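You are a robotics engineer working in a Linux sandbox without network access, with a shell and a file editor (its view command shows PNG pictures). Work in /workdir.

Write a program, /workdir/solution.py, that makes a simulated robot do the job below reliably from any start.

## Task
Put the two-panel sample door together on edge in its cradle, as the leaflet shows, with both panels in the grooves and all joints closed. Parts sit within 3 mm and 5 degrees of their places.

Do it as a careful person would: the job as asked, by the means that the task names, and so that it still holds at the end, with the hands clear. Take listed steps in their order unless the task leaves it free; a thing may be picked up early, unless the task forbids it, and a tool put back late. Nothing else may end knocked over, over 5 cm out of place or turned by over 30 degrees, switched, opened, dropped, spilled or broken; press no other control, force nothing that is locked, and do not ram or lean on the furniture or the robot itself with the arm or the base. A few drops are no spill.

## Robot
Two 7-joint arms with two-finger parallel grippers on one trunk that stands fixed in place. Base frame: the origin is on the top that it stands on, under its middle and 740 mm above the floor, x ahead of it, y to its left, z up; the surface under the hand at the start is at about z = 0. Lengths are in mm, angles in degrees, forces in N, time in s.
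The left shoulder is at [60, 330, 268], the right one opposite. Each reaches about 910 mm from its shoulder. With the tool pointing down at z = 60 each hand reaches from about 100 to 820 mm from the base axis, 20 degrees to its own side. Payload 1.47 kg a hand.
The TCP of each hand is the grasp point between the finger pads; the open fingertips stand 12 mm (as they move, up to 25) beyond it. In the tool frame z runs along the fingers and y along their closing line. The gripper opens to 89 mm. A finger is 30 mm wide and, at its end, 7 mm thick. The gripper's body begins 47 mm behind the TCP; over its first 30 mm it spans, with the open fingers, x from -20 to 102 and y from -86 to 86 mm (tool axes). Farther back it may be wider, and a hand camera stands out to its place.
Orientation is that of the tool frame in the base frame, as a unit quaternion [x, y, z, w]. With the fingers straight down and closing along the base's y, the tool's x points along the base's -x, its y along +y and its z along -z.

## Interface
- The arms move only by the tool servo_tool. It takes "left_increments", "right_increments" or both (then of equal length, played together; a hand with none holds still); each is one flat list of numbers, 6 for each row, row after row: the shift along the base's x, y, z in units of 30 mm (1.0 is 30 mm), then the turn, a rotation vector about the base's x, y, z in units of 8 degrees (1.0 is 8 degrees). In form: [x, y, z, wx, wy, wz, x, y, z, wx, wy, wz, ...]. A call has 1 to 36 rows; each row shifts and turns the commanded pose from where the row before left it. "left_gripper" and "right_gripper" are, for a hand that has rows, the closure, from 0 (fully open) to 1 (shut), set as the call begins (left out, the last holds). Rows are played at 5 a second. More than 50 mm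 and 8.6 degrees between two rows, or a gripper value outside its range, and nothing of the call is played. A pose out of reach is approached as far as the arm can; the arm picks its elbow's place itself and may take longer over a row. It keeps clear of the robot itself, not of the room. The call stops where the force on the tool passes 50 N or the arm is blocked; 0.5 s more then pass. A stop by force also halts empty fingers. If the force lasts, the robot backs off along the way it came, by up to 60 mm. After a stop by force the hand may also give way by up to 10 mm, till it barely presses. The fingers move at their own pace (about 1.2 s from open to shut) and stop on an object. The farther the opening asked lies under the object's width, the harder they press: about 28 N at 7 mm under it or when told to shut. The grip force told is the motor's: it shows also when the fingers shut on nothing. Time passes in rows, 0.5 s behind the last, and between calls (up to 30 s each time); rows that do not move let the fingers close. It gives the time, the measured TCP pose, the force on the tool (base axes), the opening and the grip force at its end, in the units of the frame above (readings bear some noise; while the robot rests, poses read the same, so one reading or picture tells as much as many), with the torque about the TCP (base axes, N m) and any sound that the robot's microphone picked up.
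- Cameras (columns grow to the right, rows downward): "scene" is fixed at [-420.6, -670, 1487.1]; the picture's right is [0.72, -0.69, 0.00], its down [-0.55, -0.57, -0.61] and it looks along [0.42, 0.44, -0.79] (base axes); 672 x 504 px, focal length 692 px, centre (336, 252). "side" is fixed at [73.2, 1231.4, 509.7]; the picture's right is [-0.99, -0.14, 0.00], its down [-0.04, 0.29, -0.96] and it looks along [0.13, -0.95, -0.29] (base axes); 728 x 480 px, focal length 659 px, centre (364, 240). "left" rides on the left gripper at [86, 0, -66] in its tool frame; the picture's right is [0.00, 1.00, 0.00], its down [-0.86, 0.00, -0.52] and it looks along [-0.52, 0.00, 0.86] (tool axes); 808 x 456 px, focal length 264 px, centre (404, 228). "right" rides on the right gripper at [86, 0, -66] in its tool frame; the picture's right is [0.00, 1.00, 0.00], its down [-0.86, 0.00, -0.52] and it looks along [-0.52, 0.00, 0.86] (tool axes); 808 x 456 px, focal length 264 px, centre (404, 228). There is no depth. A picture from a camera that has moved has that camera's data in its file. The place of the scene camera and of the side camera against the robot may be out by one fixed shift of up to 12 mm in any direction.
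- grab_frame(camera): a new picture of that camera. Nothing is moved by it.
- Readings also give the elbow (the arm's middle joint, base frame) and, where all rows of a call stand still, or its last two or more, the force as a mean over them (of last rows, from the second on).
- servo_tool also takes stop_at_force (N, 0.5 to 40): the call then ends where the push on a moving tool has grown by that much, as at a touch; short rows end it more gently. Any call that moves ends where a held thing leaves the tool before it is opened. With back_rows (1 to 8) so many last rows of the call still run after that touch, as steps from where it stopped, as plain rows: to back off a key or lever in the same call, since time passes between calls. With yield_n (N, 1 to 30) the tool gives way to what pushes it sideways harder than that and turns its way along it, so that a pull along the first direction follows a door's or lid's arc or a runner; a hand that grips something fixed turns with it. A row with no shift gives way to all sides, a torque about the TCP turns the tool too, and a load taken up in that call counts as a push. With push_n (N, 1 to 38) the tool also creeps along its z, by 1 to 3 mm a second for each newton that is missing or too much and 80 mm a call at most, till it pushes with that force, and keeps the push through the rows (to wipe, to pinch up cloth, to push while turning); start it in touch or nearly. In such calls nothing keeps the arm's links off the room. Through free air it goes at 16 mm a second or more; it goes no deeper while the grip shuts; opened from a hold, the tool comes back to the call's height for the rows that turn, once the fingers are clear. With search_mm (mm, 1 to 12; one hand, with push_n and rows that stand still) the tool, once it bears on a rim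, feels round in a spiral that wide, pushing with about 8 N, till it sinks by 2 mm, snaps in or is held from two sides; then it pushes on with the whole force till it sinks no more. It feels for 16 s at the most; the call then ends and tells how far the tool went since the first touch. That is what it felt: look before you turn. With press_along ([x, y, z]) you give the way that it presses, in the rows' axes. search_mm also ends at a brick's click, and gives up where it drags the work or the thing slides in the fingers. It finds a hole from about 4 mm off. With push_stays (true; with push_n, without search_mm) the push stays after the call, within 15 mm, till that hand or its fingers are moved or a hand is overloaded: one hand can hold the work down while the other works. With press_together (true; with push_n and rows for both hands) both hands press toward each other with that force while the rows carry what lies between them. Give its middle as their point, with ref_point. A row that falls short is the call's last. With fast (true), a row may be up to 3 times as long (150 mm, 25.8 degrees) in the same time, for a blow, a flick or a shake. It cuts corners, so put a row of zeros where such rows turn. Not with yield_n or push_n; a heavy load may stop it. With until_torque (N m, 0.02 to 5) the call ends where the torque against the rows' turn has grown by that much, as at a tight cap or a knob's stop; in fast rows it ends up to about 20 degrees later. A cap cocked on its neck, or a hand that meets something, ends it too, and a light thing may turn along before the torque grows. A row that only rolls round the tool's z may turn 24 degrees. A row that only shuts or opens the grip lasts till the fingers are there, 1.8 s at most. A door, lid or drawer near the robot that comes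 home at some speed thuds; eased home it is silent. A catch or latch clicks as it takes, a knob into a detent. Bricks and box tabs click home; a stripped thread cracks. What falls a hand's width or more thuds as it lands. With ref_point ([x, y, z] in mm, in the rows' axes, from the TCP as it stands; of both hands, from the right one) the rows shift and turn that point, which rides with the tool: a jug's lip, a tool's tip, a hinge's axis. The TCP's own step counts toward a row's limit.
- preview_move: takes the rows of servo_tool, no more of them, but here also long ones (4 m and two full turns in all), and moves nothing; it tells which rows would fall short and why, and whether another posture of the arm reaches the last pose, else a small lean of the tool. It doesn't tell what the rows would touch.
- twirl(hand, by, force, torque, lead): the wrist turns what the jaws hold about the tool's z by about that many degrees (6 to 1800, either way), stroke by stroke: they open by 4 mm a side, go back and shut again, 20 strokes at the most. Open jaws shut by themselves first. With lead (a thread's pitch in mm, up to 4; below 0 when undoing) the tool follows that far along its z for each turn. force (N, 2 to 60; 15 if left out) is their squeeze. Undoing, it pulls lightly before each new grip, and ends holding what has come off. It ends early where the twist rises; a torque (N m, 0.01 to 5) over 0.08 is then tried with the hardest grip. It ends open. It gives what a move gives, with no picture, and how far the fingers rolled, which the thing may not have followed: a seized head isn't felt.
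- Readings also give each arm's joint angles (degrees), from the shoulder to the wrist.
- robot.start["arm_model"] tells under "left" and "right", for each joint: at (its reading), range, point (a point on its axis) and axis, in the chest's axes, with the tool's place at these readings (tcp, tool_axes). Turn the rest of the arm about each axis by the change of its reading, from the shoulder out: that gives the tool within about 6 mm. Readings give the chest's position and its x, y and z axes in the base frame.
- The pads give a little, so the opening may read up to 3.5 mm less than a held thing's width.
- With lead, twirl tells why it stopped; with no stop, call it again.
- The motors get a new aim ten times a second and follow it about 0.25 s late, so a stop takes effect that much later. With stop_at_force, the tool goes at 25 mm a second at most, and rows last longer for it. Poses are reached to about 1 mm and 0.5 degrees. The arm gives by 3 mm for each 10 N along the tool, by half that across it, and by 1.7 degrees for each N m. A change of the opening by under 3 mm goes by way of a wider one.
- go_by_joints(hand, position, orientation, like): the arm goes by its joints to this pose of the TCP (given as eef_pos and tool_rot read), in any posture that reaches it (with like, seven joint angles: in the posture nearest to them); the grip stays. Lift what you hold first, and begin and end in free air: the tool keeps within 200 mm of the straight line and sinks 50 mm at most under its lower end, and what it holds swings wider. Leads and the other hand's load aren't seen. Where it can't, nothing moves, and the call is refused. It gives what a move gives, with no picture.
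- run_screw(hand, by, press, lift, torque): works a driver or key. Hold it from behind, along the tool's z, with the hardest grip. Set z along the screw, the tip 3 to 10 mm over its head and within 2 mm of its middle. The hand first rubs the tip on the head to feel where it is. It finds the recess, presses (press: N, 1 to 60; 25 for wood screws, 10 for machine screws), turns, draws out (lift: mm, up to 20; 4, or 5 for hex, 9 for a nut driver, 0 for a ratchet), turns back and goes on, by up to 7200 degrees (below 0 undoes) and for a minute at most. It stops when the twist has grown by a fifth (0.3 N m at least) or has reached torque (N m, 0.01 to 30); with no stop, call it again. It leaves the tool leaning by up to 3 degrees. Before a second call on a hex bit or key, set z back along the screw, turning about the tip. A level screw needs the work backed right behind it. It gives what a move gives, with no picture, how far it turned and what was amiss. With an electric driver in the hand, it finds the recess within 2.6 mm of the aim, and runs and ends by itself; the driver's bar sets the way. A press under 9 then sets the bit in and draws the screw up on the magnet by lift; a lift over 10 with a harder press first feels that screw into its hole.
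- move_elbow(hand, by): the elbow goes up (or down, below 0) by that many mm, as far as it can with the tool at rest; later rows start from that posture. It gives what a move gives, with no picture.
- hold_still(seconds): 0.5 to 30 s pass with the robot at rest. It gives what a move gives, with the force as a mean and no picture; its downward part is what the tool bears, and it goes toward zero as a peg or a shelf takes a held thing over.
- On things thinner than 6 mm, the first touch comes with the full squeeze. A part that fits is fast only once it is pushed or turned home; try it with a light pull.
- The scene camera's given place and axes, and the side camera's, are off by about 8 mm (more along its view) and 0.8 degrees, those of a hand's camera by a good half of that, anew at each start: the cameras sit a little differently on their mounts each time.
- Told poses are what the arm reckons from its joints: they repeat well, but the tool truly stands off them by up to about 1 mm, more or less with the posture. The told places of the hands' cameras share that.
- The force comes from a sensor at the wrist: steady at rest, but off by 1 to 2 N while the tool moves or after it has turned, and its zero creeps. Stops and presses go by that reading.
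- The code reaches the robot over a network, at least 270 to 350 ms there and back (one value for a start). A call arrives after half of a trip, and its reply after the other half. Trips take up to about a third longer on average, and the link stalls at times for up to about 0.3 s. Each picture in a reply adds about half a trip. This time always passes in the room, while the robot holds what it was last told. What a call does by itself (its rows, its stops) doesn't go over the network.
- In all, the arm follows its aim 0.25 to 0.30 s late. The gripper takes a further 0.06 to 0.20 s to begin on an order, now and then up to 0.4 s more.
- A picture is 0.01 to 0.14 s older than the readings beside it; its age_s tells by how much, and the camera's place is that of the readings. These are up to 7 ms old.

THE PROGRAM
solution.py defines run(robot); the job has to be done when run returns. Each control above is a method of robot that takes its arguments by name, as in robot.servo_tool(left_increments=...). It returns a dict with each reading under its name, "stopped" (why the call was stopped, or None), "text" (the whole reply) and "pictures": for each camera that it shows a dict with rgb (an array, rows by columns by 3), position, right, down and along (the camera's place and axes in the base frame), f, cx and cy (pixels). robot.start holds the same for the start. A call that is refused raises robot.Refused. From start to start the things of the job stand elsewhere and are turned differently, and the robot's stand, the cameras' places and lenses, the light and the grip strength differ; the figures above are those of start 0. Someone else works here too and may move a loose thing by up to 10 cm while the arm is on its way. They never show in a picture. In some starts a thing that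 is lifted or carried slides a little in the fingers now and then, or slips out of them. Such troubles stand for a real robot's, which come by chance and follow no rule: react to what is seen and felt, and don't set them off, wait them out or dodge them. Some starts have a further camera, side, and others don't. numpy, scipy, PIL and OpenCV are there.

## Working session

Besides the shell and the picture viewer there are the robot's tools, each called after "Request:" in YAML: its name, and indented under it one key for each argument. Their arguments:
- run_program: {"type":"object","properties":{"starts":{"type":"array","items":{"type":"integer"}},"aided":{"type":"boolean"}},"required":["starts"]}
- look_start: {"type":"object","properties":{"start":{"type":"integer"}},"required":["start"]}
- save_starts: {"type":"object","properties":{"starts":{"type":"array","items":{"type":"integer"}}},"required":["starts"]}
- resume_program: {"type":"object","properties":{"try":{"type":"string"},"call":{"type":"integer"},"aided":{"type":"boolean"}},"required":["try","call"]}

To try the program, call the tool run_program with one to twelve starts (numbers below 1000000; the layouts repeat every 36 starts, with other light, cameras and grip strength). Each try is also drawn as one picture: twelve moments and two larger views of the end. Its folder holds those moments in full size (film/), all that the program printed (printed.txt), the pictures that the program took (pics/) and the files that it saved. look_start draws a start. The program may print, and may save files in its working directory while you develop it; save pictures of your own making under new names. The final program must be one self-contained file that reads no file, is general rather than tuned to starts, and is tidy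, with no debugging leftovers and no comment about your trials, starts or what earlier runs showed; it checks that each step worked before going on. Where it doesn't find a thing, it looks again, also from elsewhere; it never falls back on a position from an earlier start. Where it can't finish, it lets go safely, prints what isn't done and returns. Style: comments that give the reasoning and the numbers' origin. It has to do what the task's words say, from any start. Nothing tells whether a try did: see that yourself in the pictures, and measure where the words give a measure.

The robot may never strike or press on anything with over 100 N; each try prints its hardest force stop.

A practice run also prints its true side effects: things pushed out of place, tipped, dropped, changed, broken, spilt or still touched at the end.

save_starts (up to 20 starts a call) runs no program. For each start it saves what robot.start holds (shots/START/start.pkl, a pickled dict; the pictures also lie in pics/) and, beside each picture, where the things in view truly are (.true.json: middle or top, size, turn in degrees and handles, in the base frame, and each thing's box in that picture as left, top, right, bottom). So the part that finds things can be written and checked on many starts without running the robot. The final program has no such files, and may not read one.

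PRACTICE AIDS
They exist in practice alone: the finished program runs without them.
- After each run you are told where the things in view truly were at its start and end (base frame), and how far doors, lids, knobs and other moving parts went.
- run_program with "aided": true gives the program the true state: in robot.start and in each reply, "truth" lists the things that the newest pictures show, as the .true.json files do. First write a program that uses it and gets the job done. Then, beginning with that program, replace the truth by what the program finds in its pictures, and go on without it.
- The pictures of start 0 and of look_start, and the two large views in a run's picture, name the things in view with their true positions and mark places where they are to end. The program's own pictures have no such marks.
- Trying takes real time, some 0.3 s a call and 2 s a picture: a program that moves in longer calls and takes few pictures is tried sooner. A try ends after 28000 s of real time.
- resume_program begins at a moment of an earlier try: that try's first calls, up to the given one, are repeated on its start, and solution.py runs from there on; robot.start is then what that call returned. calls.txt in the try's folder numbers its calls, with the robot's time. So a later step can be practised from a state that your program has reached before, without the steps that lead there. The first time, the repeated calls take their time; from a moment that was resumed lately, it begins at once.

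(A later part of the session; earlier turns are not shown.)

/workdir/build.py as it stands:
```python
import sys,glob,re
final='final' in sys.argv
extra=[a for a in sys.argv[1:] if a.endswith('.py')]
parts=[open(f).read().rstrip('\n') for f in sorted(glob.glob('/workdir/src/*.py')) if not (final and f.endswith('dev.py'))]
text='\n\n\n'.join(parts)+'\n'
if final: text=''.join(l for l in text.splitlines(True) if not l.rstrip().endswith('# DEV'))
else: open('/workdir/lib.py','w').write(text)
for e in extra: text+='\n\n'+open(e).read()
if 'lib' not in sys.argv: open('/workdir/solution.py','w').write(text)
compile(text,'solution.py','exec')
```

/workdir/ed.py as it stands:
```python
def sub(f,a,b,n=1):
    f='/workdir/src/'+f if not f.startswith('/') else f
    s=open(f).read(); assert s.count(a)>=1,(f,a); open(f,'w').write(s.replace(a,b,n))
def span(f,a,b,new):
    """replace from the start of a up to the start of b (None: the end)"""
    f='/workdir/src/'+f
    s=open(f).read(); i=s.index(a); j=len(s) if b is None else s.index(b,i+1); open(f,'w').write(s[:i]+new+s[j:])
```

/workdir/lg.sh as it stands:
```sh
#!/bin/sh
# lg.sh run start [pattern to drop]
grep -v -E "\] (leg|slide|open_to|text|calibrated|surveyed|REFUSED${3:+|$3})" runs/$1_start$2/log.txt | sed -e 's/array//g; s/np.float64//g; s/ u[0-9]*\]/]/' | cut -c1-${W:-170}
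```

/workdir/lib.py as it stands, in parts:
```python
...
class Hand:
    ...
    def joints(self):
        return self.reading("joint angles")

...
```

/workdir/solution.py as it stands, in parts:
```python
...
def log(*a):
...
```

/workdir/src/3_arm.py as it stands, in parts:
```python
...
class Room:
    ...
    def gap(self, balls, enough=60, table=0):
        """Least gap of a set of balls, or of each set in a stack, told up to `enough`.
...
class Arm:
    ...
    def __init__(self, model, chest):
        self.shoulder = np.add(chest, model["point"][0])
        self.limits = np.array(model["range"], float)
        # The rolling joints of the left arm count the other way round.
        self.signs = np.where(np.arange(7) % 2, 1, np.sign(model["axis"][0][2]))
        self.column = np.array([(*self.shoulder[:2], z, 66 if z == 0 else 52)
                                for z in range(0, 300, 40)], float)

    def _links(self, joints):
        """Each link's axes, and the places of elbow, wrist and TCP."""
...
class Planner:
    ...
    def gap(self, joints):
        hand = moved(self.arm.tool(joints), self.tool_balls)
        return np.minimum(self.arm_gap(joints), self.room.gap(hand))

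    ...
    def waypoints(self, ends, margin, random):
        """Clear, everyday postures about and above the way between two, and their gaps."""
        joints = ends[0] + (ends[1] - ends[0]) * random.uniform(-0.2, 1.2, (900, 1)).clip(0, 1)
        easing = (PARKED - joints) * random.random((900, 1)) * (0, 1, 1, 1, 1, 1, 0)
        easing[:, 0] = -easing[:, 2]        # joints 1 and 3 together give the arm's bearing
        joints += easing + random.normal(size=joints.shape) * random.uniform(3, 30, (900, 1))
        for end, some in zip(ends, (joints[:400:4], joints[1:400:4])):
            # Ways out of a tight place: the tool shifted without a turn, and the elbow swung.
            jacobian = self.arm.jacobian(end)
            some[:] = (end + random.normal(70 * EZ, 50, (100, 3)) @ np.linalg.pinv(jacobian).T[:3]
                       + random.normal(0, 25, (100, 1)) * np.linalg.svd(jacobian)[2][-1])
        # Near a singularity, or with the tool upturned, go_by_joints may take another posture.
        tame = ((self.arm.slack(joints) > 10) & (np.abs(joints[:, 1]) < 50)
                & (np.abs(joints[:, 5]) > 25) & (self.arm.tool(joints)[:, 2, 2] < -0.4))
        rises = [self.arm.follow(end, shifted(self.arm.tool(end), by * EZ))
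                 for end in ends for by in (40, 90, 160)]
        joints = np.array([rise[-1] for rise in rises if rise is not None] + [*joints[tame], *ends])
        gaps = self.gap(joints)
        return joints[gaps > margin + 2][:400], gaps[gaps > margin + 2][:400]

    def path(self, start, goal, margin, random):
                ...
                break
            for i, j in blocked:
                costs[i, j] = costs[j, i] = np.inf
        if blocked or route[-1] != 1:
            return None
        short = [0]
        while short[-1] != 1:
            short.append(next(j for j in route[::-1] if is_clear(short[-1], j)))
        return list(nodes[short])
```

View /workdir/runs/016_start67/film.png

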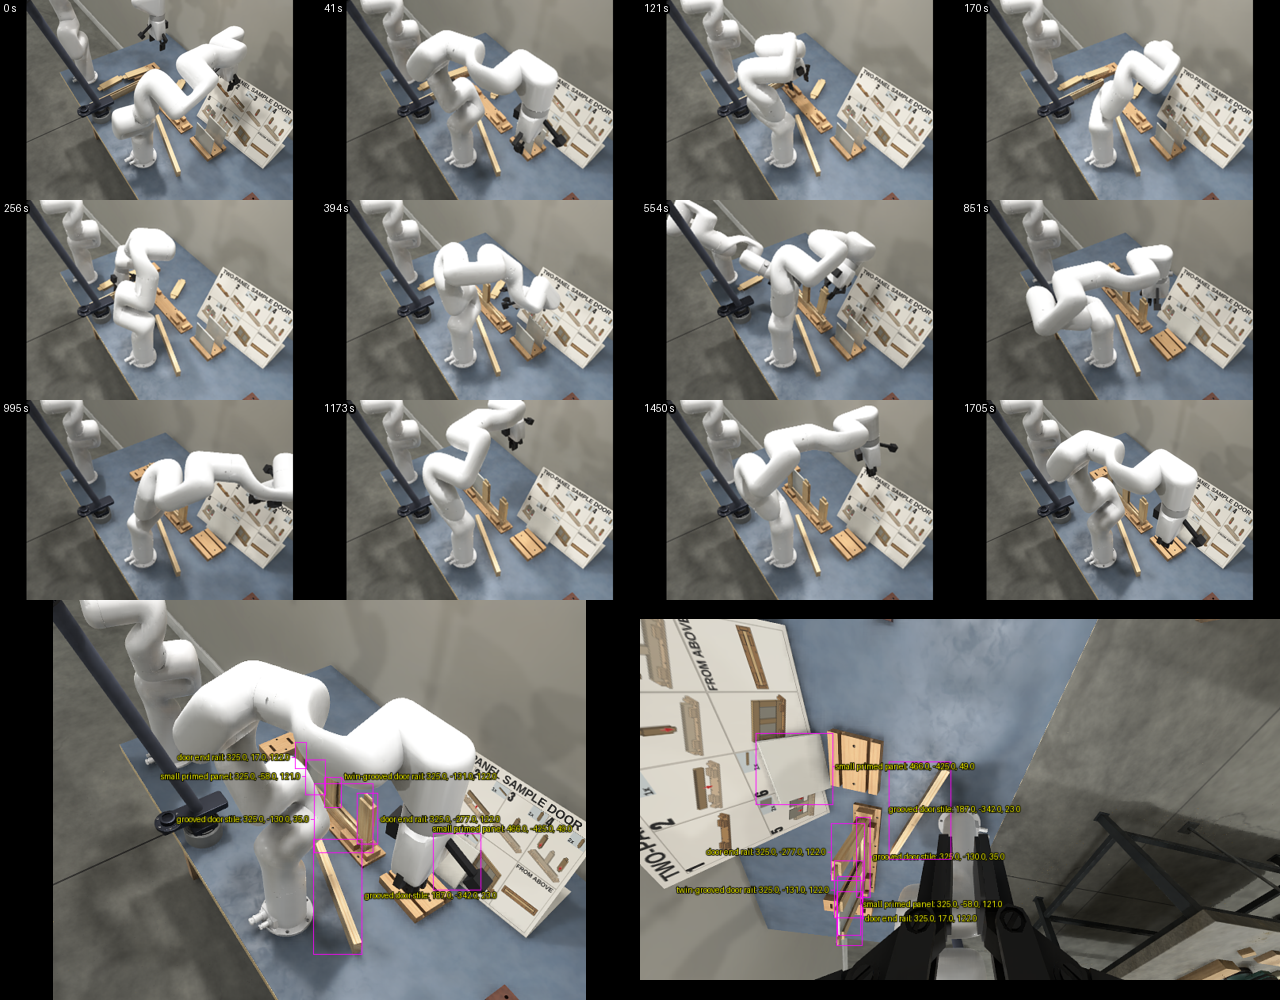

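```bash
cd /workdir && grep -E "^\[c(48[0-9]|49[0-2]) " runs/016_start65/log.txt | grep -vE "text|doubt" | cut -c1-250 | tail -12; grep -h -B3 -A3 -E "inserted.* (20.31|7.31|19.96) " runs/016_start*/log.txt | grep -E "inserted|held" | cut -c1-120; for f in runs/01[0-4]_start3; do grep -B4 -m1 "TROUBLE a part has slipped" $f/log.txt | grep -v text| cut -c1-120; done 2>/dev/null | tail -8
```

```text
[c485 p125 t1045 u245] == advance top stile stile [ 196.31 -227.12 22.42] wanted t 1045.40
[c486 p125 t1049 u247] leg right [ 370. -475. 341.] [-57. -7. 24. 104. 10. 106. -18.] off 1 open 30.00
[c487 p125 t1051 u247] leg right [ 137. -619. 437.] [-75. -30. 0. 110. 0. 100. 0.] off 1 open 30.00
[c488 p125 t1053 u247] leg left [ 324. -117. 299.] [-41. 44. 109. 124. -42. 47. -2.] off 1 open 30.00
[c489 p125 t1055 u247] leg left [175. -92. 233.] [-34. 38. 124. 140. -64. 61. -29.] off 1 open 30.00
[c490 p125 t1057 u247] leg left [ 154. -178. 151.] [ 2. 40. 89. 129. -78. 53. -16.] off 2 open 30.00
[c492 p126 t1058 u249] NO PATH 30 left [1.8, 37.4, 88.0, 129.4, -76.4, 51.1, -16.4] [-75.0, -30.0, 0.0, 110.0, 0.0, 100.0, 0.0] [-75.6, -29.8, 0.6, 109.8, 0.2, 100.2, -0.1]
[c492 p126 t1058 u250] NO PATH 30 left [1.8, 37.4, 88.0, 129.4, -76.4, 51.1, -16.4] [-75.0, -30.0, 0.0, 110.0, 0.0, 100.0, 0.0] [-75.6, -29.8, 0.6, 109.8, 0.2, 100.2, -0.1]
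[c492 p126 t1058 u250] NO PATH 22 left [1.8, 37.4, 88.0, 129.4, -76.4, 51.1, -16.4] [-75.0, -30.0, 0.0, 110.0, 0.0, 100.0, 0.0] [-75.6, -29.8, 0.6, 109.8, 0.2, 100.2, -0.1]
[c492 p126 t1058 u251] NO PATH 15 left [1.8, 37.4, 88.0, 129.4, -76.4, 51.1, -16.4] [-75.0, -30.0, 0.0, 110.0, 0.0, 100.0, 0.0] [-75.6, -29.8, 0.6, 109.8, 0.2, 100.2, -0.1]
[c492 p126 t1058 u252] NO PATH 12 left [1.8, 37.4, 88.0, 129.4, -76.4, 51.1, -16.4] [-75.0, -30.0, 0.0, 110.0, 0.0, 100.0, 0.0] [-75.6, -29.8, 0.6, 109.8, 0.2, 100.2, -0.1]
[c492 p126 t1058 u252] TROUBLE the left arm finds no clear way
[c308 p79 t698 u204] inserted [ 0.4 -0.42 20.31 -0.12 -0.09 -0.01]
[c313 p81 t703 u205] held 2 moved [-0.52 0.14 0.24 -0.07 0.21 0.47] share 0.89 shown [1 1 1 1 1 1] [-0.06 -0.4 -0.33 0.0
[c150 p38 t357 u89] inserted [-0.06 0.2 7.31 0.36 -0.09 0.06]
[c155 p40 t362 u90] held 2 moved [ 0.57 0.74 0.69 2.43 0.3 -0.11] share 0.75 shown [1 1 1 1 1 1] [ 0.04 -0.16 -0.06 0. -
[c229 p55 t490 u99] inserted [ 0.82 -0.37 19.96 0.03 0.13 -0.02]
[c234 p57 t494 u100] held 2 moved [-0.01 0.31 -0.26 0.06 0.35 -0.03] share 0.95 shown [1 1 1 1 1 1] [ 0.07 0.53 0.62 -0.
[c275 p65 t584 u82] slide left [ 0.5 -0.1 -70. 0. 0. 0. ] left [ 0.5 -0.2 0.9 0.1 0.3 0.1] F [-0.1 0. 0.1] open 69.20
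[c278 p66 t587 u82] open_to 33.00 -> 45.20 grip 27.9 F [-0.8 0.4 1. ]
[c279 p66 t591 u82] slide left [-0.5 0.1 70. 0. 0. 0. ] left [ 0.2 -0.4 0.6 -0. 0.1 0. ] F [ 0. -0.1 -0.6] open 45.20
[c280 p66 t593 u82] leg left [309. 278. 171.] [ -4. 7. -33. 148. -130. -67. -15.] off 1 open 33.20
[c280 p66 t593 u82] TROUBLE a part has slipped out of the fingers
```

```bash
cd /workdir && python3 - <<'E'
from ed import *
sub('3_arm.py','''                                for z in range(0, 300, 40)], float)
''','''                                for z in range(0, 300, 40)], float)
        self.beaten = []        # postures on the latest paths: the way in is a way out again
''')
sub('3_arm.py','''        joints = np.array([rise[-1] for rise in rises if rise is not None] + [*joints[tame], *ends])
        gaps = self.gap(joints)
        return joints[gaps > margin + 2][:400], gaps[gaps > margin + 2][:400]''','''        joints = np.array([rise[-1] for rise in rises if rise is not None]
                          + [*self.arm.beaten[-50:], *joints[tame], *ends])
        gaps = self.gap(joints)
        return joints[gaps > margin + 2][:400], gaps[gaps > margin + 2][:400]''')
sub('3_arm.py','''        return list(nodes[short])''','''        self.arm.beaten += list(nodes[short[1:-1]])
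        return list(nodes[short])''')
E
python3 build.py; rm -rf keep/src_017; cp -r src keep/src_017; timeout 200 python3 mock.py 29
```

```text
29: 7/7 t782 pics118 picks9 cpu189 nopath2 nowatch0   
```

Request:
run_program:
  starts: [37,41,45,46,49,51,52,54,56,58,60,62]

```text
start 37: the program ran to its end; ended at 1092 s after 513 calls; force stops 0; side effects: none; picture: runs/017_start37/film.png
truly, at the start (base frame, mm): grooved door stile middle [202.0, 429.0, 23.0], turned 101.0 degrees; grooved door stile middle [167.0, -55.0, 23.0], turned -92.0 degrees; door end rail middle [473.0, 235.0, 10.0], turned 52.0 degrees; twin-grooved door rail middle [166.0, 197.0, 10.0], turned 87.0 degrees; door end rail middle [514.0, 119.0, 10.0], turned -135.0 degrees; small primed panel middle [320.0, -250.0, 78.0], turned -90.0 degrees; small primed panel middle [390.0, -250.0, 78.0], turned -90.0 degrees; leaflet middle [562.0, -274.0, 133.0], turned -84.0 degrees
truly, at the end (base frame, mm): grooved door stile middle [325.0, 71.0, 35.0], turned -90.0 degrees; grooved door stile middle [325.0, 70.0, 210.0], turned 90.0 degrees; door end rail middle [325.0, 218.0, 122.0], turned -90.0 degrees; twin-grooved door rail middle [325.0, 71.0, 122.0], turned -90.0 degrees; door end rail middle [325.0, -77.0, 122.0], turned 90.0 degrees; small primed panel middle [325.0, -4.0, 121.0], turned -90.0 degrees; small primed panel middle [324.0, 144.0, 121.0], turned 90.0 degrees; thick washer middle [240.0, -695.0, 24.0], turned -90.0 degrees; thick washer middle [240.0, -745.0, 24.0], turned -90.0 degrees
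The door is together.

start 41: the program ran to its end; ended at 952 s after 456 calls; force stops 0; side effects: none; picture: runs/017_start41/film.png
truly, at the start (base frame, mm): grooved door stile middle [361.0, 195.0, 23.0], turned -8.0 degrees; grooved door stile middle [213.0, -148.0, 23.0], turned -81.0 degrees; door end rail middle [114.0, 166.0, 10.0], turned 117.0 degrees; twin-grooved door rail middle [609.0, 238.0, 10.0], turned 26.0 degrees; door end rail middle [427.0, 32.0, 10.0], turned 7.0 degrees; small primed panel middle [321.0, -350.0, 78.0], turned -90.0 degrees; small primed panel middle [390.0, -350.0, 78.0], turned -90.0 degrees; leaflet middle [559.0, -359.0, 133.0], turned -90.0 degrees
truly, at the end (base frame, mm): grooved door stile middle [325.0, -30.0, 35.0], turned 90.0 degrees; grooved door stile middle [325.0, -31.0, 210.0], turned -90.0 degrees; door end rail middle [325.0, 117.0, 122.0], turned -90.0 degrees; twin-grooved door rail middle [325.0, -30.0, 122.0], turned 90.0 degrees; door end rail middle [325.0, -178.0, 122.0], turned 91.0 degrees; small primed panel middle [325.0, -104.0, 121.0], turned -90.0 degrees; small primed panel middle [325.0, 44.0, 121.0], turned -90.0 degrees
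The door is together.

start 45: the program ran to its end; ended at 1295 s after 601 calls; force stops 0; side effects: none; picture: runs/017_start45/film.png
truly, at the start (base frame, mm): grooved door stile middle [241.0, 298.0, 23.0], turned -86.0 degrees; grooved door stile middle [210.0, -88.0, 23.0], turned -70.0 degrees; door end rail middle [349.0, 555.0, 10.0], turned -11.0 degrees; twin-grooved door rail middle [47.0, 167.0, 10.0], turned -17.0 degrees; door end rail middle [92.0, 81.0, 10.0], turned -179.0 degrees; small primed panel middle [320.0, -250.0, 78.0], turned -90.0 degrees; small primed panel middle [390.0, -250.0, 78.0], turned -90.0 degrees; leaflet middle [560.0, -117.0, 133.0], turned -95.0 degrees
truly, at the end (base frame, mm): grooved door stile middle [325.0, 70.0, 35.0], turned 90.0 degrees; grooved door stile middle [325.0, 70.0, 210.0], turned -90.0 degrees; door end rail middle [325.0, -78.0, 122.0], turned 90.0 degrees; twin-grooved door rail middle [325.0, 70.0, 122.0], turned -90.0 degrees; door end rail middle [325.0, 218.0, 122.0], turned -90.0 degrees; small primed panel middle [324.0, -3.0, 121.0], turned -90.0 degrees; small primed panel middle [324.0, 145.0, 121.0], turned -90.0 degrees; thick washer middle [240.0, -695.0, 24.0], turned -90.0 degrees; thick washer middle [240.0, -745.0, 24.0], turned -90.0 degrees
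The door is together.

start 46: the program ran to its end; ended at 898 s after 418 calls; force stops 0; side effects: none; picture: runs/017_start46/film.png
truly, at the start (base frame, mm): grooved door stile middle [259.0, 621.0, 23.0], turned -90.0 degrees; grooved door stile middle [201.0, 161.0, 23.0], turned -107.0 degrees; door end rail middle [422.0, 661.0, 36.0], turned -17.0 degrees; twin-grooved door rail middle [193.0, 495.0, 10.0], turned -2.0 degrees; door end rail middle [59.0, 508.0, 10.0], turned -53.0 degrees; small primed panel middle [320.0, 50.0, 78.0], turned -90.0 degrees; small primed panel middle [390.0, 50.0, 78.0], turned -90.0 degrees; leaflet middle [557.0, 30.0, 133.0], turned -83.0 degrees
truly, at the end (base frame, mm): grooved door stile middle [325.0, 370.0, 35.0], turned 90.0 degrees; grooved door stile middle [325.0, 370.0, 210.0], turned -90.0 degrees; door end rail middle [325.0, 223.0, 122.0], turned 91.0 degrees; twin-grooved door rail middle [325.0, 370.0, 122.0], turned 90.0 degrees; door end rail middle [325.0, 518.0, 122.0], turned -90.0 degrees; small primed panel middle [325.0, 445.0, 121.0], turned -90.0 degrees; small primed panel middle [325.0, 297.0, 121.0], turned -90.0 degrees
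The door is together.

start 49: the program ran to its end; ended at 937 s after 435 calls; force stops 0; side effects: none; picture: runs/017_start49/film.png
truly, at the start (base frame, mm): grooved door stile middle [244.0, 311.0, 23.0], turned -96.0 degrees; grooved door stile middle [191.0, -104.0, 23.0], turned -90.0 degrees; door end rail middle [107.0, 133.0, 10.0], turned 18.0 degrees; twin-grooved door rail middle [431.0, 193.0, 10.0], turned -159.0 degrees; door end rail middle [568.0, 282.0, 10.0], turned -22.0 degrees; small primed panel middle [320.0, -250.0, 78.0], turned -90.0 degrees; small primed panel middle [390.0, -250.0, 78.0], turned -90.0 degrees; leaflet middle [556.0, -221.0, 133.0], turned -103.0 degrees
truly, at the end (base frame, mm): grooved door stile middle [325.0, 71.0, 35.0], turned 90.0 degrees; grooved door stile middle [325.0, 70.0, 210.0], turned -90.0 degrees; door end rail middle [325.0, -77.0, 122.0], turned 90.0 degrees; twin-grooved door rail middle [325.0, 71.0, 122.0], turned 90.0 degrees; door end rail middle [325.0, 218.0, 122.0], turned -90.0 degrees; small primed panel middle [325.0, -2.0, 121.0], turned -90.0 degrees; small primed panel middle [324.0, 145.0, 121.0], turned -90.0 degrees; thick washer middle [240.0, -695.0, 24.0], turned -90.0 degrees; thick washer middle [240.0, -745.0, 24.0], turned -90.0 degrees
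The door is together.

start 51: the program ran to its end; ended at 1318 s after 632 calls; force stops 0; side effects: none; picture: runs/017_start51/film.png
truly, at the start (base frame, mm): grooved door stile middle [243.0, 764.0, 23.0], turned -179.0 degrees; grooved door stile middle [221.0, 219.0, 23.0], turned -89.0 degrees; door end rail middle [483.0, 510.0, 10.0], turned -106.0 degrees; twin-grooved door rail middle [70.0, 538.0, 10.0], turned -171.0 degrees; door end rail middle [524.0, 699.0, 10.0], turned -17.0 degrees; small primed panel middle [320.0, 50.0, 78.0], turned -90.0 degrees; small primed panel middle [390.0, 50.0, 78.0], turned -90.0 degrees; leaflet middle [546.0, 132.0, 133.0], turned -98.0 degrees
truly, at the end (base frame, mm): grooved door stile middle [325.0, 370.0, 35.0], turned -90.0 degrees; grooved door stile middle [326.0, 370.0, 210.0], turned -90.0 degrees; door end rail middle [325.0, 222.0, 122.0], turned 90.0 degrees; twin-grooved door rail middle [325.0, 370.0, 122.0], turned -90.0 degrees; door end rail middle [325.0, 517.0, 122.0], turned -90.0 degrees; small primed panel middle [325.0, 296.0, 121.0], turned -90.0 degrees; small primed panel middle [325.0, 444.0, 121.0], turned -90.0 degrees
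The door is together.

start 52: the program ran to its end; ended at 1039 s after 501 calls; force stops 0; side effects: none; picture: runs/017_start52/film.png
truly, at the start (base frame, mm): grooved door stile middle [564.0, 314.0, 23.0], turned 141.0 degrees; grooved door stile middle [164.0, -203.0, 23.0], turned -79.0 degrees; door end rail middle [493.0, 103.0, 10.0], turned 68.0 degrees; twin-grooved door rail middle [180.0, 104.0, 10.0], turned -151.0 degrees; door end rail middle [485.0, -25.0, 10.0], turned -9.0 degrees; small primed panel middle [321.0, -350.0, 78.0], turned -90.0 degrees; small primed panel middle [390.0, -350.0, 78.0], turned -90.0 degrees; leaflet middle [577.0, -381.0, 133.0], turned -79.0 degrees
truly, at the end (base frame, mm): grooved door stile middle [325.0, -29.0, 35.0], turned -90.0 degrees; grooved door stile middle [325.0, -30.0, 210.0], turned 90.0 degrees; door end rail middle [325.0, -177.0, 122.0], turned 90.0 degrees; twin-grooved door rail middle [325.0, -29.0, 122.0], turned 90.0 degrees; door end rail middle [325.0, 118.0, 122.0], turned -90.0 degrees; small primed panel middle [324.0, -103.0, 121.0], turned -90.0 degrees; small primed panel middle [325.0, 44.0, 121.0], turned -90.0 degrees
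The door is together.

start 54: the program ran to its end; ended at 939 s after 443 calls; force stops 0; side effects: none; picture: runs/017_start54/film.png
truly, at the start (base frame, mm): grooved door stile middle [209.0, 227.0, 23.0], turned -70.0 degrees; grooved door stile middle [208.0, -203.0, 23.0], turned -98.0 degrees; door end rail middle [144.0, 87.0, 10.0], turned 6.0 degrees; twin-grooved door rail middle [411.0, 120.0, 10.0], turned 22.0 degrees; door end rail middle [571.0, 68.0, 10.0], turned -106.0 degrees; small primed panel middle [321.0, -300.0, 78.0], turned -90.0 degrees; small primed panel middle [390.0, -300.0, 78.0], turned -90.0 degrees; leaflet middle [581.0, -288.0, 133.0], turned -88.0 degrees
truly, at the end (base frame, mm): grooved door stile middle [325.0, 19.0, 35.0], turned 90.0 degrees; grooved door stile middle [325.0, 19.0, 210.0], turned -90.0 degrees; door end rail middle [325.0, 166.0, 122.0], turned -89.0 degrees; twin-grooved door rail middle [325.0, 19.0, 122.0], turned -90.0 degrees; door end rail middle [325.0, -128.0, 122.0], turned 91.0 degrees; small primed panel middle [325.0, -53.0, 121.0], turned -90.0 degrees; small primed panel middle [325.0, 93.0, 121.0], turned -90.0 degrees; thick washer middle [240.0, -745.0, 24.0], turned -90.0 degrees
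The door is together.

start 56: the program ran to its end; ended at 992 s after 485 calls; force stops 0; side effects: none; picture: runs/017_start56/film.png
truly, at the start (base frame, mm): grooved door stile middle [190.0, 541.0, 23.0], turned -132.0 degrees; grooved door stile middle [151.0, 132.0, 23.0], turned -97.0 degrees; door end rail middle [473.0, 327.0, 10.0], turned -85.0 degrees; twin-grooved door rail middle [230.0, 277.0, 10.0], turned -4.0 degrees; door end rail middle [536.0, 554.0, 10.0], turned -7.0 degrees; small primed panel middle [320.0, -50.0, 78.0], turned -90.0 degrees; small primed panel middle [390.0, -50.0, 78.0], turned -90.0 degrees; leaflet middle [588.0, 49.0, 133.0], turned -99.0 degrees
truly, at the end (base frame, mm): grooved door stile middle [325.0, 269.0, 35.0], turned 90.0 degrees; grooved door stile middle [325.0, 270.0, 210.0], turned -90.0 degrees; door end rail middle [325.0, 417.0, 122.0], turned -90.0 degrees; twin-grooved door rail middle [325.0, 270.0, 122.0], turned 90.0 degrees; door end rail middle [326.0, 122.0, 122.0], turned 90.0 degrees; small primed panel middle [326.0, 197.0, 121.0], turned -90.0 degrees; small primed panel middle [325.0, 344.0, 121.0], turned -90.0 degrees; thick washer middle [240.0, -545.0, 24.0], turned -90.0 degrees; thick washer middle [240.0, -495.0, 24.0], turned -90.0 degrees
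The door is together.

start 58: the program ran to its end; ended at 1029 s after 484 calls; force stops 0; side effects: none; picture: runs/017_start58/film.png
truly, at the start (base frame, mm): grooved door stile middle [177.0, 100.0, 23.0], turned -99.0 degrees; grooved door stile middle [248.0, -148.0, 23.0], turned -89.0 degrees; door end rail middle [350.0, 173.0, 32.0], turned 46.0 degrees; twin-grooved door rail middle [345.0, 403.0, 10.0], turned -58.0 degrees; door end rail middle [421.0, 165.0, 10.0], turned -134.0 degrees; small primed panel middle [320.0, -350.0, 78.0], turned -90.0 degrees; small primed panel middle [390.0, -350.0, 78.0], turned -90.0 degrees; leaflet middle [527.0, -329.0, 133.0], turned -87.0 degrees
truly, at the end (base frame, mm): grooved door stile middle [325.0, -30.0, 35.0], turned -90.0 degrees; grooved door stile middle [325.0, -30.0, 210.0], turned 90.0 degrees; door end rail middle [325.0, -177.0, 122.0], turned 90.0 degrees; twin-grooved door rail middle [325.0, -30.0, 122.0], turned 89.0 degrees; door end rail middle [326.0, 118.0, 122.0], turned -91.0 degrees; small primed panel middle [325.0, -103.0, 121.0], turned -90.0 degrees; small primed panel middle [325.0, 44.0, 121.0], turned 90.0 degrees
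The door is together.

start 60: the program ran to its end; ended at 1397 s after 691 calls; force stops 0; side effects: none; picture: runs/017_start60/film.png
truly, at the start (base frame, mm): grooved door stile middle [162.0, 543.0, 23.0], turned -141.0 degrees; grooved door stile middle [194.0, 170.0, 23.0], turned -99.0 degrees; door end rail middle [433.0, 273.0, 10.0], turned -13.0 degrees; twin-grooved door rail middle [599.0, 399.0, 10.0], turned 159.0 degrees; door end rail middle [450.0, 447.0, 10.0], turned 54.0 degrees; small primed panel middle [320.0, -50.0, 78.0], turned -90.0 degrees; small primed panel middle [390.0, -50.0, 78.0], turned -90.0 degrees; leaflet middle [616.0, -8.0, 133.0], turned -90.0 degrees
truly, at the end (base frame, mm): grooved door stile middle [325.0, 270.0, 35.0], turned 90.0 degrees; grooved door stile middle [326.0, 271.0, 210.0], turned -90.0 degrees; door end rail middle [325.0, 123.0, 122.0], turned 90.0 degrees; twin-grooved door rail middle [325.0, 270.0, 122.0], turned 90.0 degrees; door end rail middle [325.0, 418.0, 122.0], turned -90.0 degrees; small primed panel middle [325.0, 197.0, 121.0], turned -90.0 degrees; small primed panel middle [325.0, 344.0, 121.0], turned -90.0 degrees; thick washer middle [240.0, -545.0, 24.0], turned -90.0 degrees; thick washer middle [240.0, -495.0, 24.0], turned -90.0 degrees
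The door is together.

start 62: the program ran to its end; ended at 1079 s after 538 calls; force stops 0; side effects: none; picture: runs/017_start62/film.png
truly, at the start (base frame, mm): grooved door stile middle [118.0, 88.0, 23.0], turned 74.0 degrees; grooved door stile middle [181.0, -318.0, 23.0], turned -98.0 degrees; door end rail middle [366.0, -6.0, 10.0], turned -177.0 degrees; twin-grooved door rail middle [459.0, 71.0, 10.0], turned -9.0 degrees; door end rail middle [319.0, 352.0, 10.0], turned 82.0 degrees; small primed panel middle [271.0, -400.0, 78.0], turned -90.0 degrees; small primed panel middle [340.0, -400.0, 78.0], turned -90.0 degrees; leaflet middle [490.0, -396.0, 133.0], turned -81.0 degrees
truly, at the end (base frame, mm): grooved door stile middle [275.0, -79.0, 35.0], turned 90.0 degrees; grooved door stile middle [275.0, -79.0, 210.0], turned -90.0 degrees; door end rail middle [275.0, -227.0, 122.0], turned 90.0 degrees; twin-grooved door rail middle [275.0, -79.0, 122.0], turned -90.0 degrees; door end rail middle [275.0, 68.0, 122.0], turned -90.0 degrees; small primed panel middle [275.0, -152.0, 121.0], turned -90.0 degrees; small primed panel middle [275.0, -6.0, 121.0], turned -90.0 degrees
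The door is together.
```

```bash
cd /workdir; cat > tr.sh <<'E'
#!/bin/sh
# troubles of each start of a run
for d in runs/$1_start*; do t=$(grep -hE 'TROUBLE|FORGET|in the way|grooves in hand|no look' $d/log.txt | cut -d' ' -f1,5- | sed 's/TROUBLE //;s/\.[0-9]*//g' | cut -c2-46 | head -${N:-8} | tr '\n' ';'); [ -n "$t" ] && echo "${d##*start}: $t"; done
echo -n "misses: "; grep -h "] inserted" runs/$1_start*/log.txt | sed 's/.*inserted//;s/\[//;s/\]//' | awk '$3>1.3||$3<-1.3{printf "%s ",$3}'; echo
E
chmod +x tr.sh; ./tr.sh 017; python3 build.py final && cp solution.py keep/final_017.py; python3 build.py; echo slides; grep -H "] held" runs/01[67]_start*/log.txt | sed 's/runs.01._start//;s/.log.txt.*moved \[/ /;s/\].*//' | awk '($2^2+$3^2+$4^2>16)||($5^2+$6^2+$7^2>9){printf "%d(%.0f,%.0f) ",$1,sqrt($2^2+$3^2+$4^2),sqrt($5^2+$6^2+$7^2)}'
```

```text
37: c149 the fingers met something on their way d;c168 FORGET twin [165 197 10];
41: c178 grooves in hand 1 [1 1];c184 grooves in hand 0 [1 1];c231 grooves in hand 0 [-0 0];c236 grooves in hand 1 [-0 1];c242 grooves in hand 0 [-0 1];c298 grooves in hand 1 [-0 0];
45: c80 no look at [ 46 167 9] [-0 0 0];c116 a part has slipped out of the fingers;c117 FORGET stile [241 296 93];c199 no look at [ 45 167 9] [-0 0 0];c231 a part has slipped out of the fingers;c232 FORGET twin [510 219 79];c285 grooves in hand 1 [0 1];c293 grooves in hand 0 [1 1];
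51: c101 a part has slipped out of the fingers;c102 FORGET stile [242 763 91];c542 the top stile doesn't go in;
52: c108 a part has slipped out of the fingers;c109 FORGET stile [332 -24 102];c190 grooves in hand 1 [1 1];
54: c156 grooves in hand 0 [0 1 ];
56: c175 grooves in hand 1 [1 1];
58: c142 a part has slipped out of the fingers;c143 FORGET twin [410 253 130 ];c235 grooves in hand 1 [-0 1];c242 grooves in hand 0 [-0 1];c246 grooves in hand 0 [-1 1];c306 grooves in hand 1 [-0 0];
60: c155 grooves in hand 1 [1 0];c457 the top stile doesn't go in;c576 the top stile doesn't go in;
62: c159 a part has slipped out of the fingers;c160 FORGET twin [459 71 44];
misses: 138.3 6.36 12.76 16.43 9.11 135.87 18.08 17.74 17.45 20.68 12.01 9.81 11.05 138.97 138.06 2.83 1.83 
slides
65(5,2) 65(5,2) 67(7,0) 67(8,9) 67(8,3) 70(5,1) 37(21,0) 37(10,0) 45(6,3) 45(5,1) 45(13,1) 45(7,0) 51(7,2) 51(7,0) 51(1,4) 52(3,3) 58(10,4) 58(6,2) 58(5,1) 60(2,4) 60(1,3) 62(8,5) 62(6,1) 
```

```bash
cd /workdir && for s in 60 51; do W=112 ./lg.sh 017 $s "doubt|grooves|NO PATH|recheck|searched" | sed -n '/advance top stile/,$p' | sed 's/shown \[1 1 1 1 1 1\].*//' | head -21; done
```

```text
[c359 p89 t759] == advance top stile stile [193.94 170.14 22.47] wanted t 759.50
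[c369 p91 t781] plan without path left True
[c369 p91 t781] pick right cost 1.51 tcp [ 0. 6.47 -11.4 ] z [ 0. -0.26 0.97] width 19.00 to [325. 270. 210.] 43
[c388 p93 t829] watcher [3.0, 3.0, 3.1, 3.3, 3.9, 4.3, 5.5, 6.0]
[c393 p95 t839] held 2 moved [ 0. 1.47 -1.66 0.07 -0.33 -0.08] share 0.89 
[c395 p95 t846] inserted [ 0.16 0.4 -0.52 0.19 -0.49 -0.15]
[c400 p97 t851] held 2 moved [-0.02 -1.06 -0.14 -0.07 0.98 -0.09] share 0.93 
[c402 p97 t857] inserted [ 0.24 0.55 -0.05 0.12 -0.03 0.02]
[c407 p99 t862] held 2 moved [-0.16 -0.04 -0.28 -0.05 0.11 0.11] share 0.93 
[c409 p99 t868] inserted [-0.27 1.32 -0.32 0.07 0.23 0.15]
[c414 p101 t874] held 2 moved [ 0.36 -0.48 -0.31 0.05 0.13 -0.01] share 0.92 
[c416 p101 t880] inserted [ 0.21 -0.27 0.26 0.02 0.12 0.1 ]
[c421 p103 t885] held 2 moved [-0.06 0.24 0.61 0.09 0.09 -0.01] share 0.94 
[c423 p103 t891] inserted [-0.23 0.25 -0.34 0.01 0.13 0.08]
[c428 p105 t896] held 2 moved [ 0.33 0.28 -0.23 0.08 0.07 0.06] share 0.94 
[c430 p105 t902] inserted [-0.18 0.21 -0.38 0.06 -0.13 0.1 ]
[c435 p107 t907] held 2 moved [ 0.05 0.26 -0.14 -0.09 -0.11 -0. ] share 0.93 
[c437 p107 t913] inserted [-0.65 0.59 -0.21 0.13 -0.08 0.11]
[c442 p109 t918] held 2 moved [ 0.26 -0.21 0.32 -0.01 0.02 -0.02] share 0.93 
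[c444 p109 t924] inserted [ 0.11 0.18 12.01 0.45 -0.23 0.16]
[c449 p111 t928] held 2 moved [-0.16 -0.3 -0.24 2.72 0.26 0.02] share 0.91 
[c443 p109 t944] == advance top stile stile [221.71 217.9 22.35] wanted t 944.40
[c455 p111 t969] plan without path left True
[c455 p111 t969] plan without path left True
[c455 p111 t969] plan without path left True
[c455 p111 t969] pick right cost 2.19 tcp [ 0. -1.62 -15.55] z [0. 0.71 0.71] width 19.00 to [326. 370. 210.] 43
[c475 p113 t1019] watcher [3.0, 3.0, 3.2, 3.5, 3.9, 3.9, 4.4, 4.8]
[c480 p115 t1028] held 2 moved [-0.38 0.87 0.15 -0.08 0.62 -0.1 ] share 0.96 
[c482 p115 t1035] inserted [-0.08 0.19 -0.38 0.28 0.16 -0.06]
[c487 p117 t1041] held 2 moved [-0.22 -0.28 -0.38 -0.36 0.07 0. ] share 0.97 
[c489 p117 t1047] inserted [-0.28 0.4 -0.15 -0.08 0.23 -0.06]
[c494 p119 t1052] held 2 moved [ 0.37 -0.15 -0.2 -0.16 0.02 -0.02] share 0.97 
[c496 p119 t1058] inserted [-0.1 1.29 -0.14 0.02 -0.22 -0.01]
[c501 p121 t1064] held 2 moved [-0.06 0.31 -0.05 -0.04 -0.01 0.01] share 0.98 
[c503 p121 t1070] inserted [-0.16 -0.59 -0.19 0.19 -0.08 0.07]
[c508 p123 t1075] held 2 moved [-0.29 -0.07 -0.46 -0.26 -0.09 -0.08] share 0.97 
[c510 p123 t1080] inserted [ 0.13 -0.1 12.76 0.62 -0.14 -0.09]
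[c515 p125 t1085] held 2 moved [ 0.03 0.09 -0.44 2.86 0.13 0.09] share 0.97 
[c520 p127 t1090] held 2 moved [-0.35 0.24 0.16 0.11 -0.04 -0.07] share 0.97 
[c522 p127 t1096] inserted [-0.47 0.16 -0.22 -0.01 0.05 -0.13]
[c527 p129 t1101] held 2 moved [-0.1 -0.08 -0.36 -0.23 0.07 0.16] share 0.97 
[c529 p129 t1107] inserted [-0.35 0.14 16.43 0.63 -0.02 -0.02]
```

```bash
cd /workdir && grep -E "^\[c(39[4-9]) " runs/017_start60/log.txt | cut -c1-330 | grep -v held | head -6
```

```text
[c394 p95 t842 u147] slide right [ 0.1 -1.6 -31.9 -0.1 0.3 0.1] left [ 0.1 0. 0.3 -0. 0.2 0.2] F [ 0.3 0.1 -0.9] open 18.60
[c395 p95 t846 u147] slide right [ 0. 0. -38. 0. 0. 0.] left [-0.2 -0.4 -4.5 -0.2 0.5 0.2] F [-0.4 -0.3 5.3] open 18.60
[c395 p95 t846 u147] inserted [ 0.16 0.4 -0.52 0.19 -0.49 -0.15]
[c396 p95 t848 u147] slide right [ 0. 0. 38. 0. 0. 0.] left [ 0.7 0.6 0. -0.1 0.1 0.1] F [-0.4 0.3 -1.3] open 18.60
```

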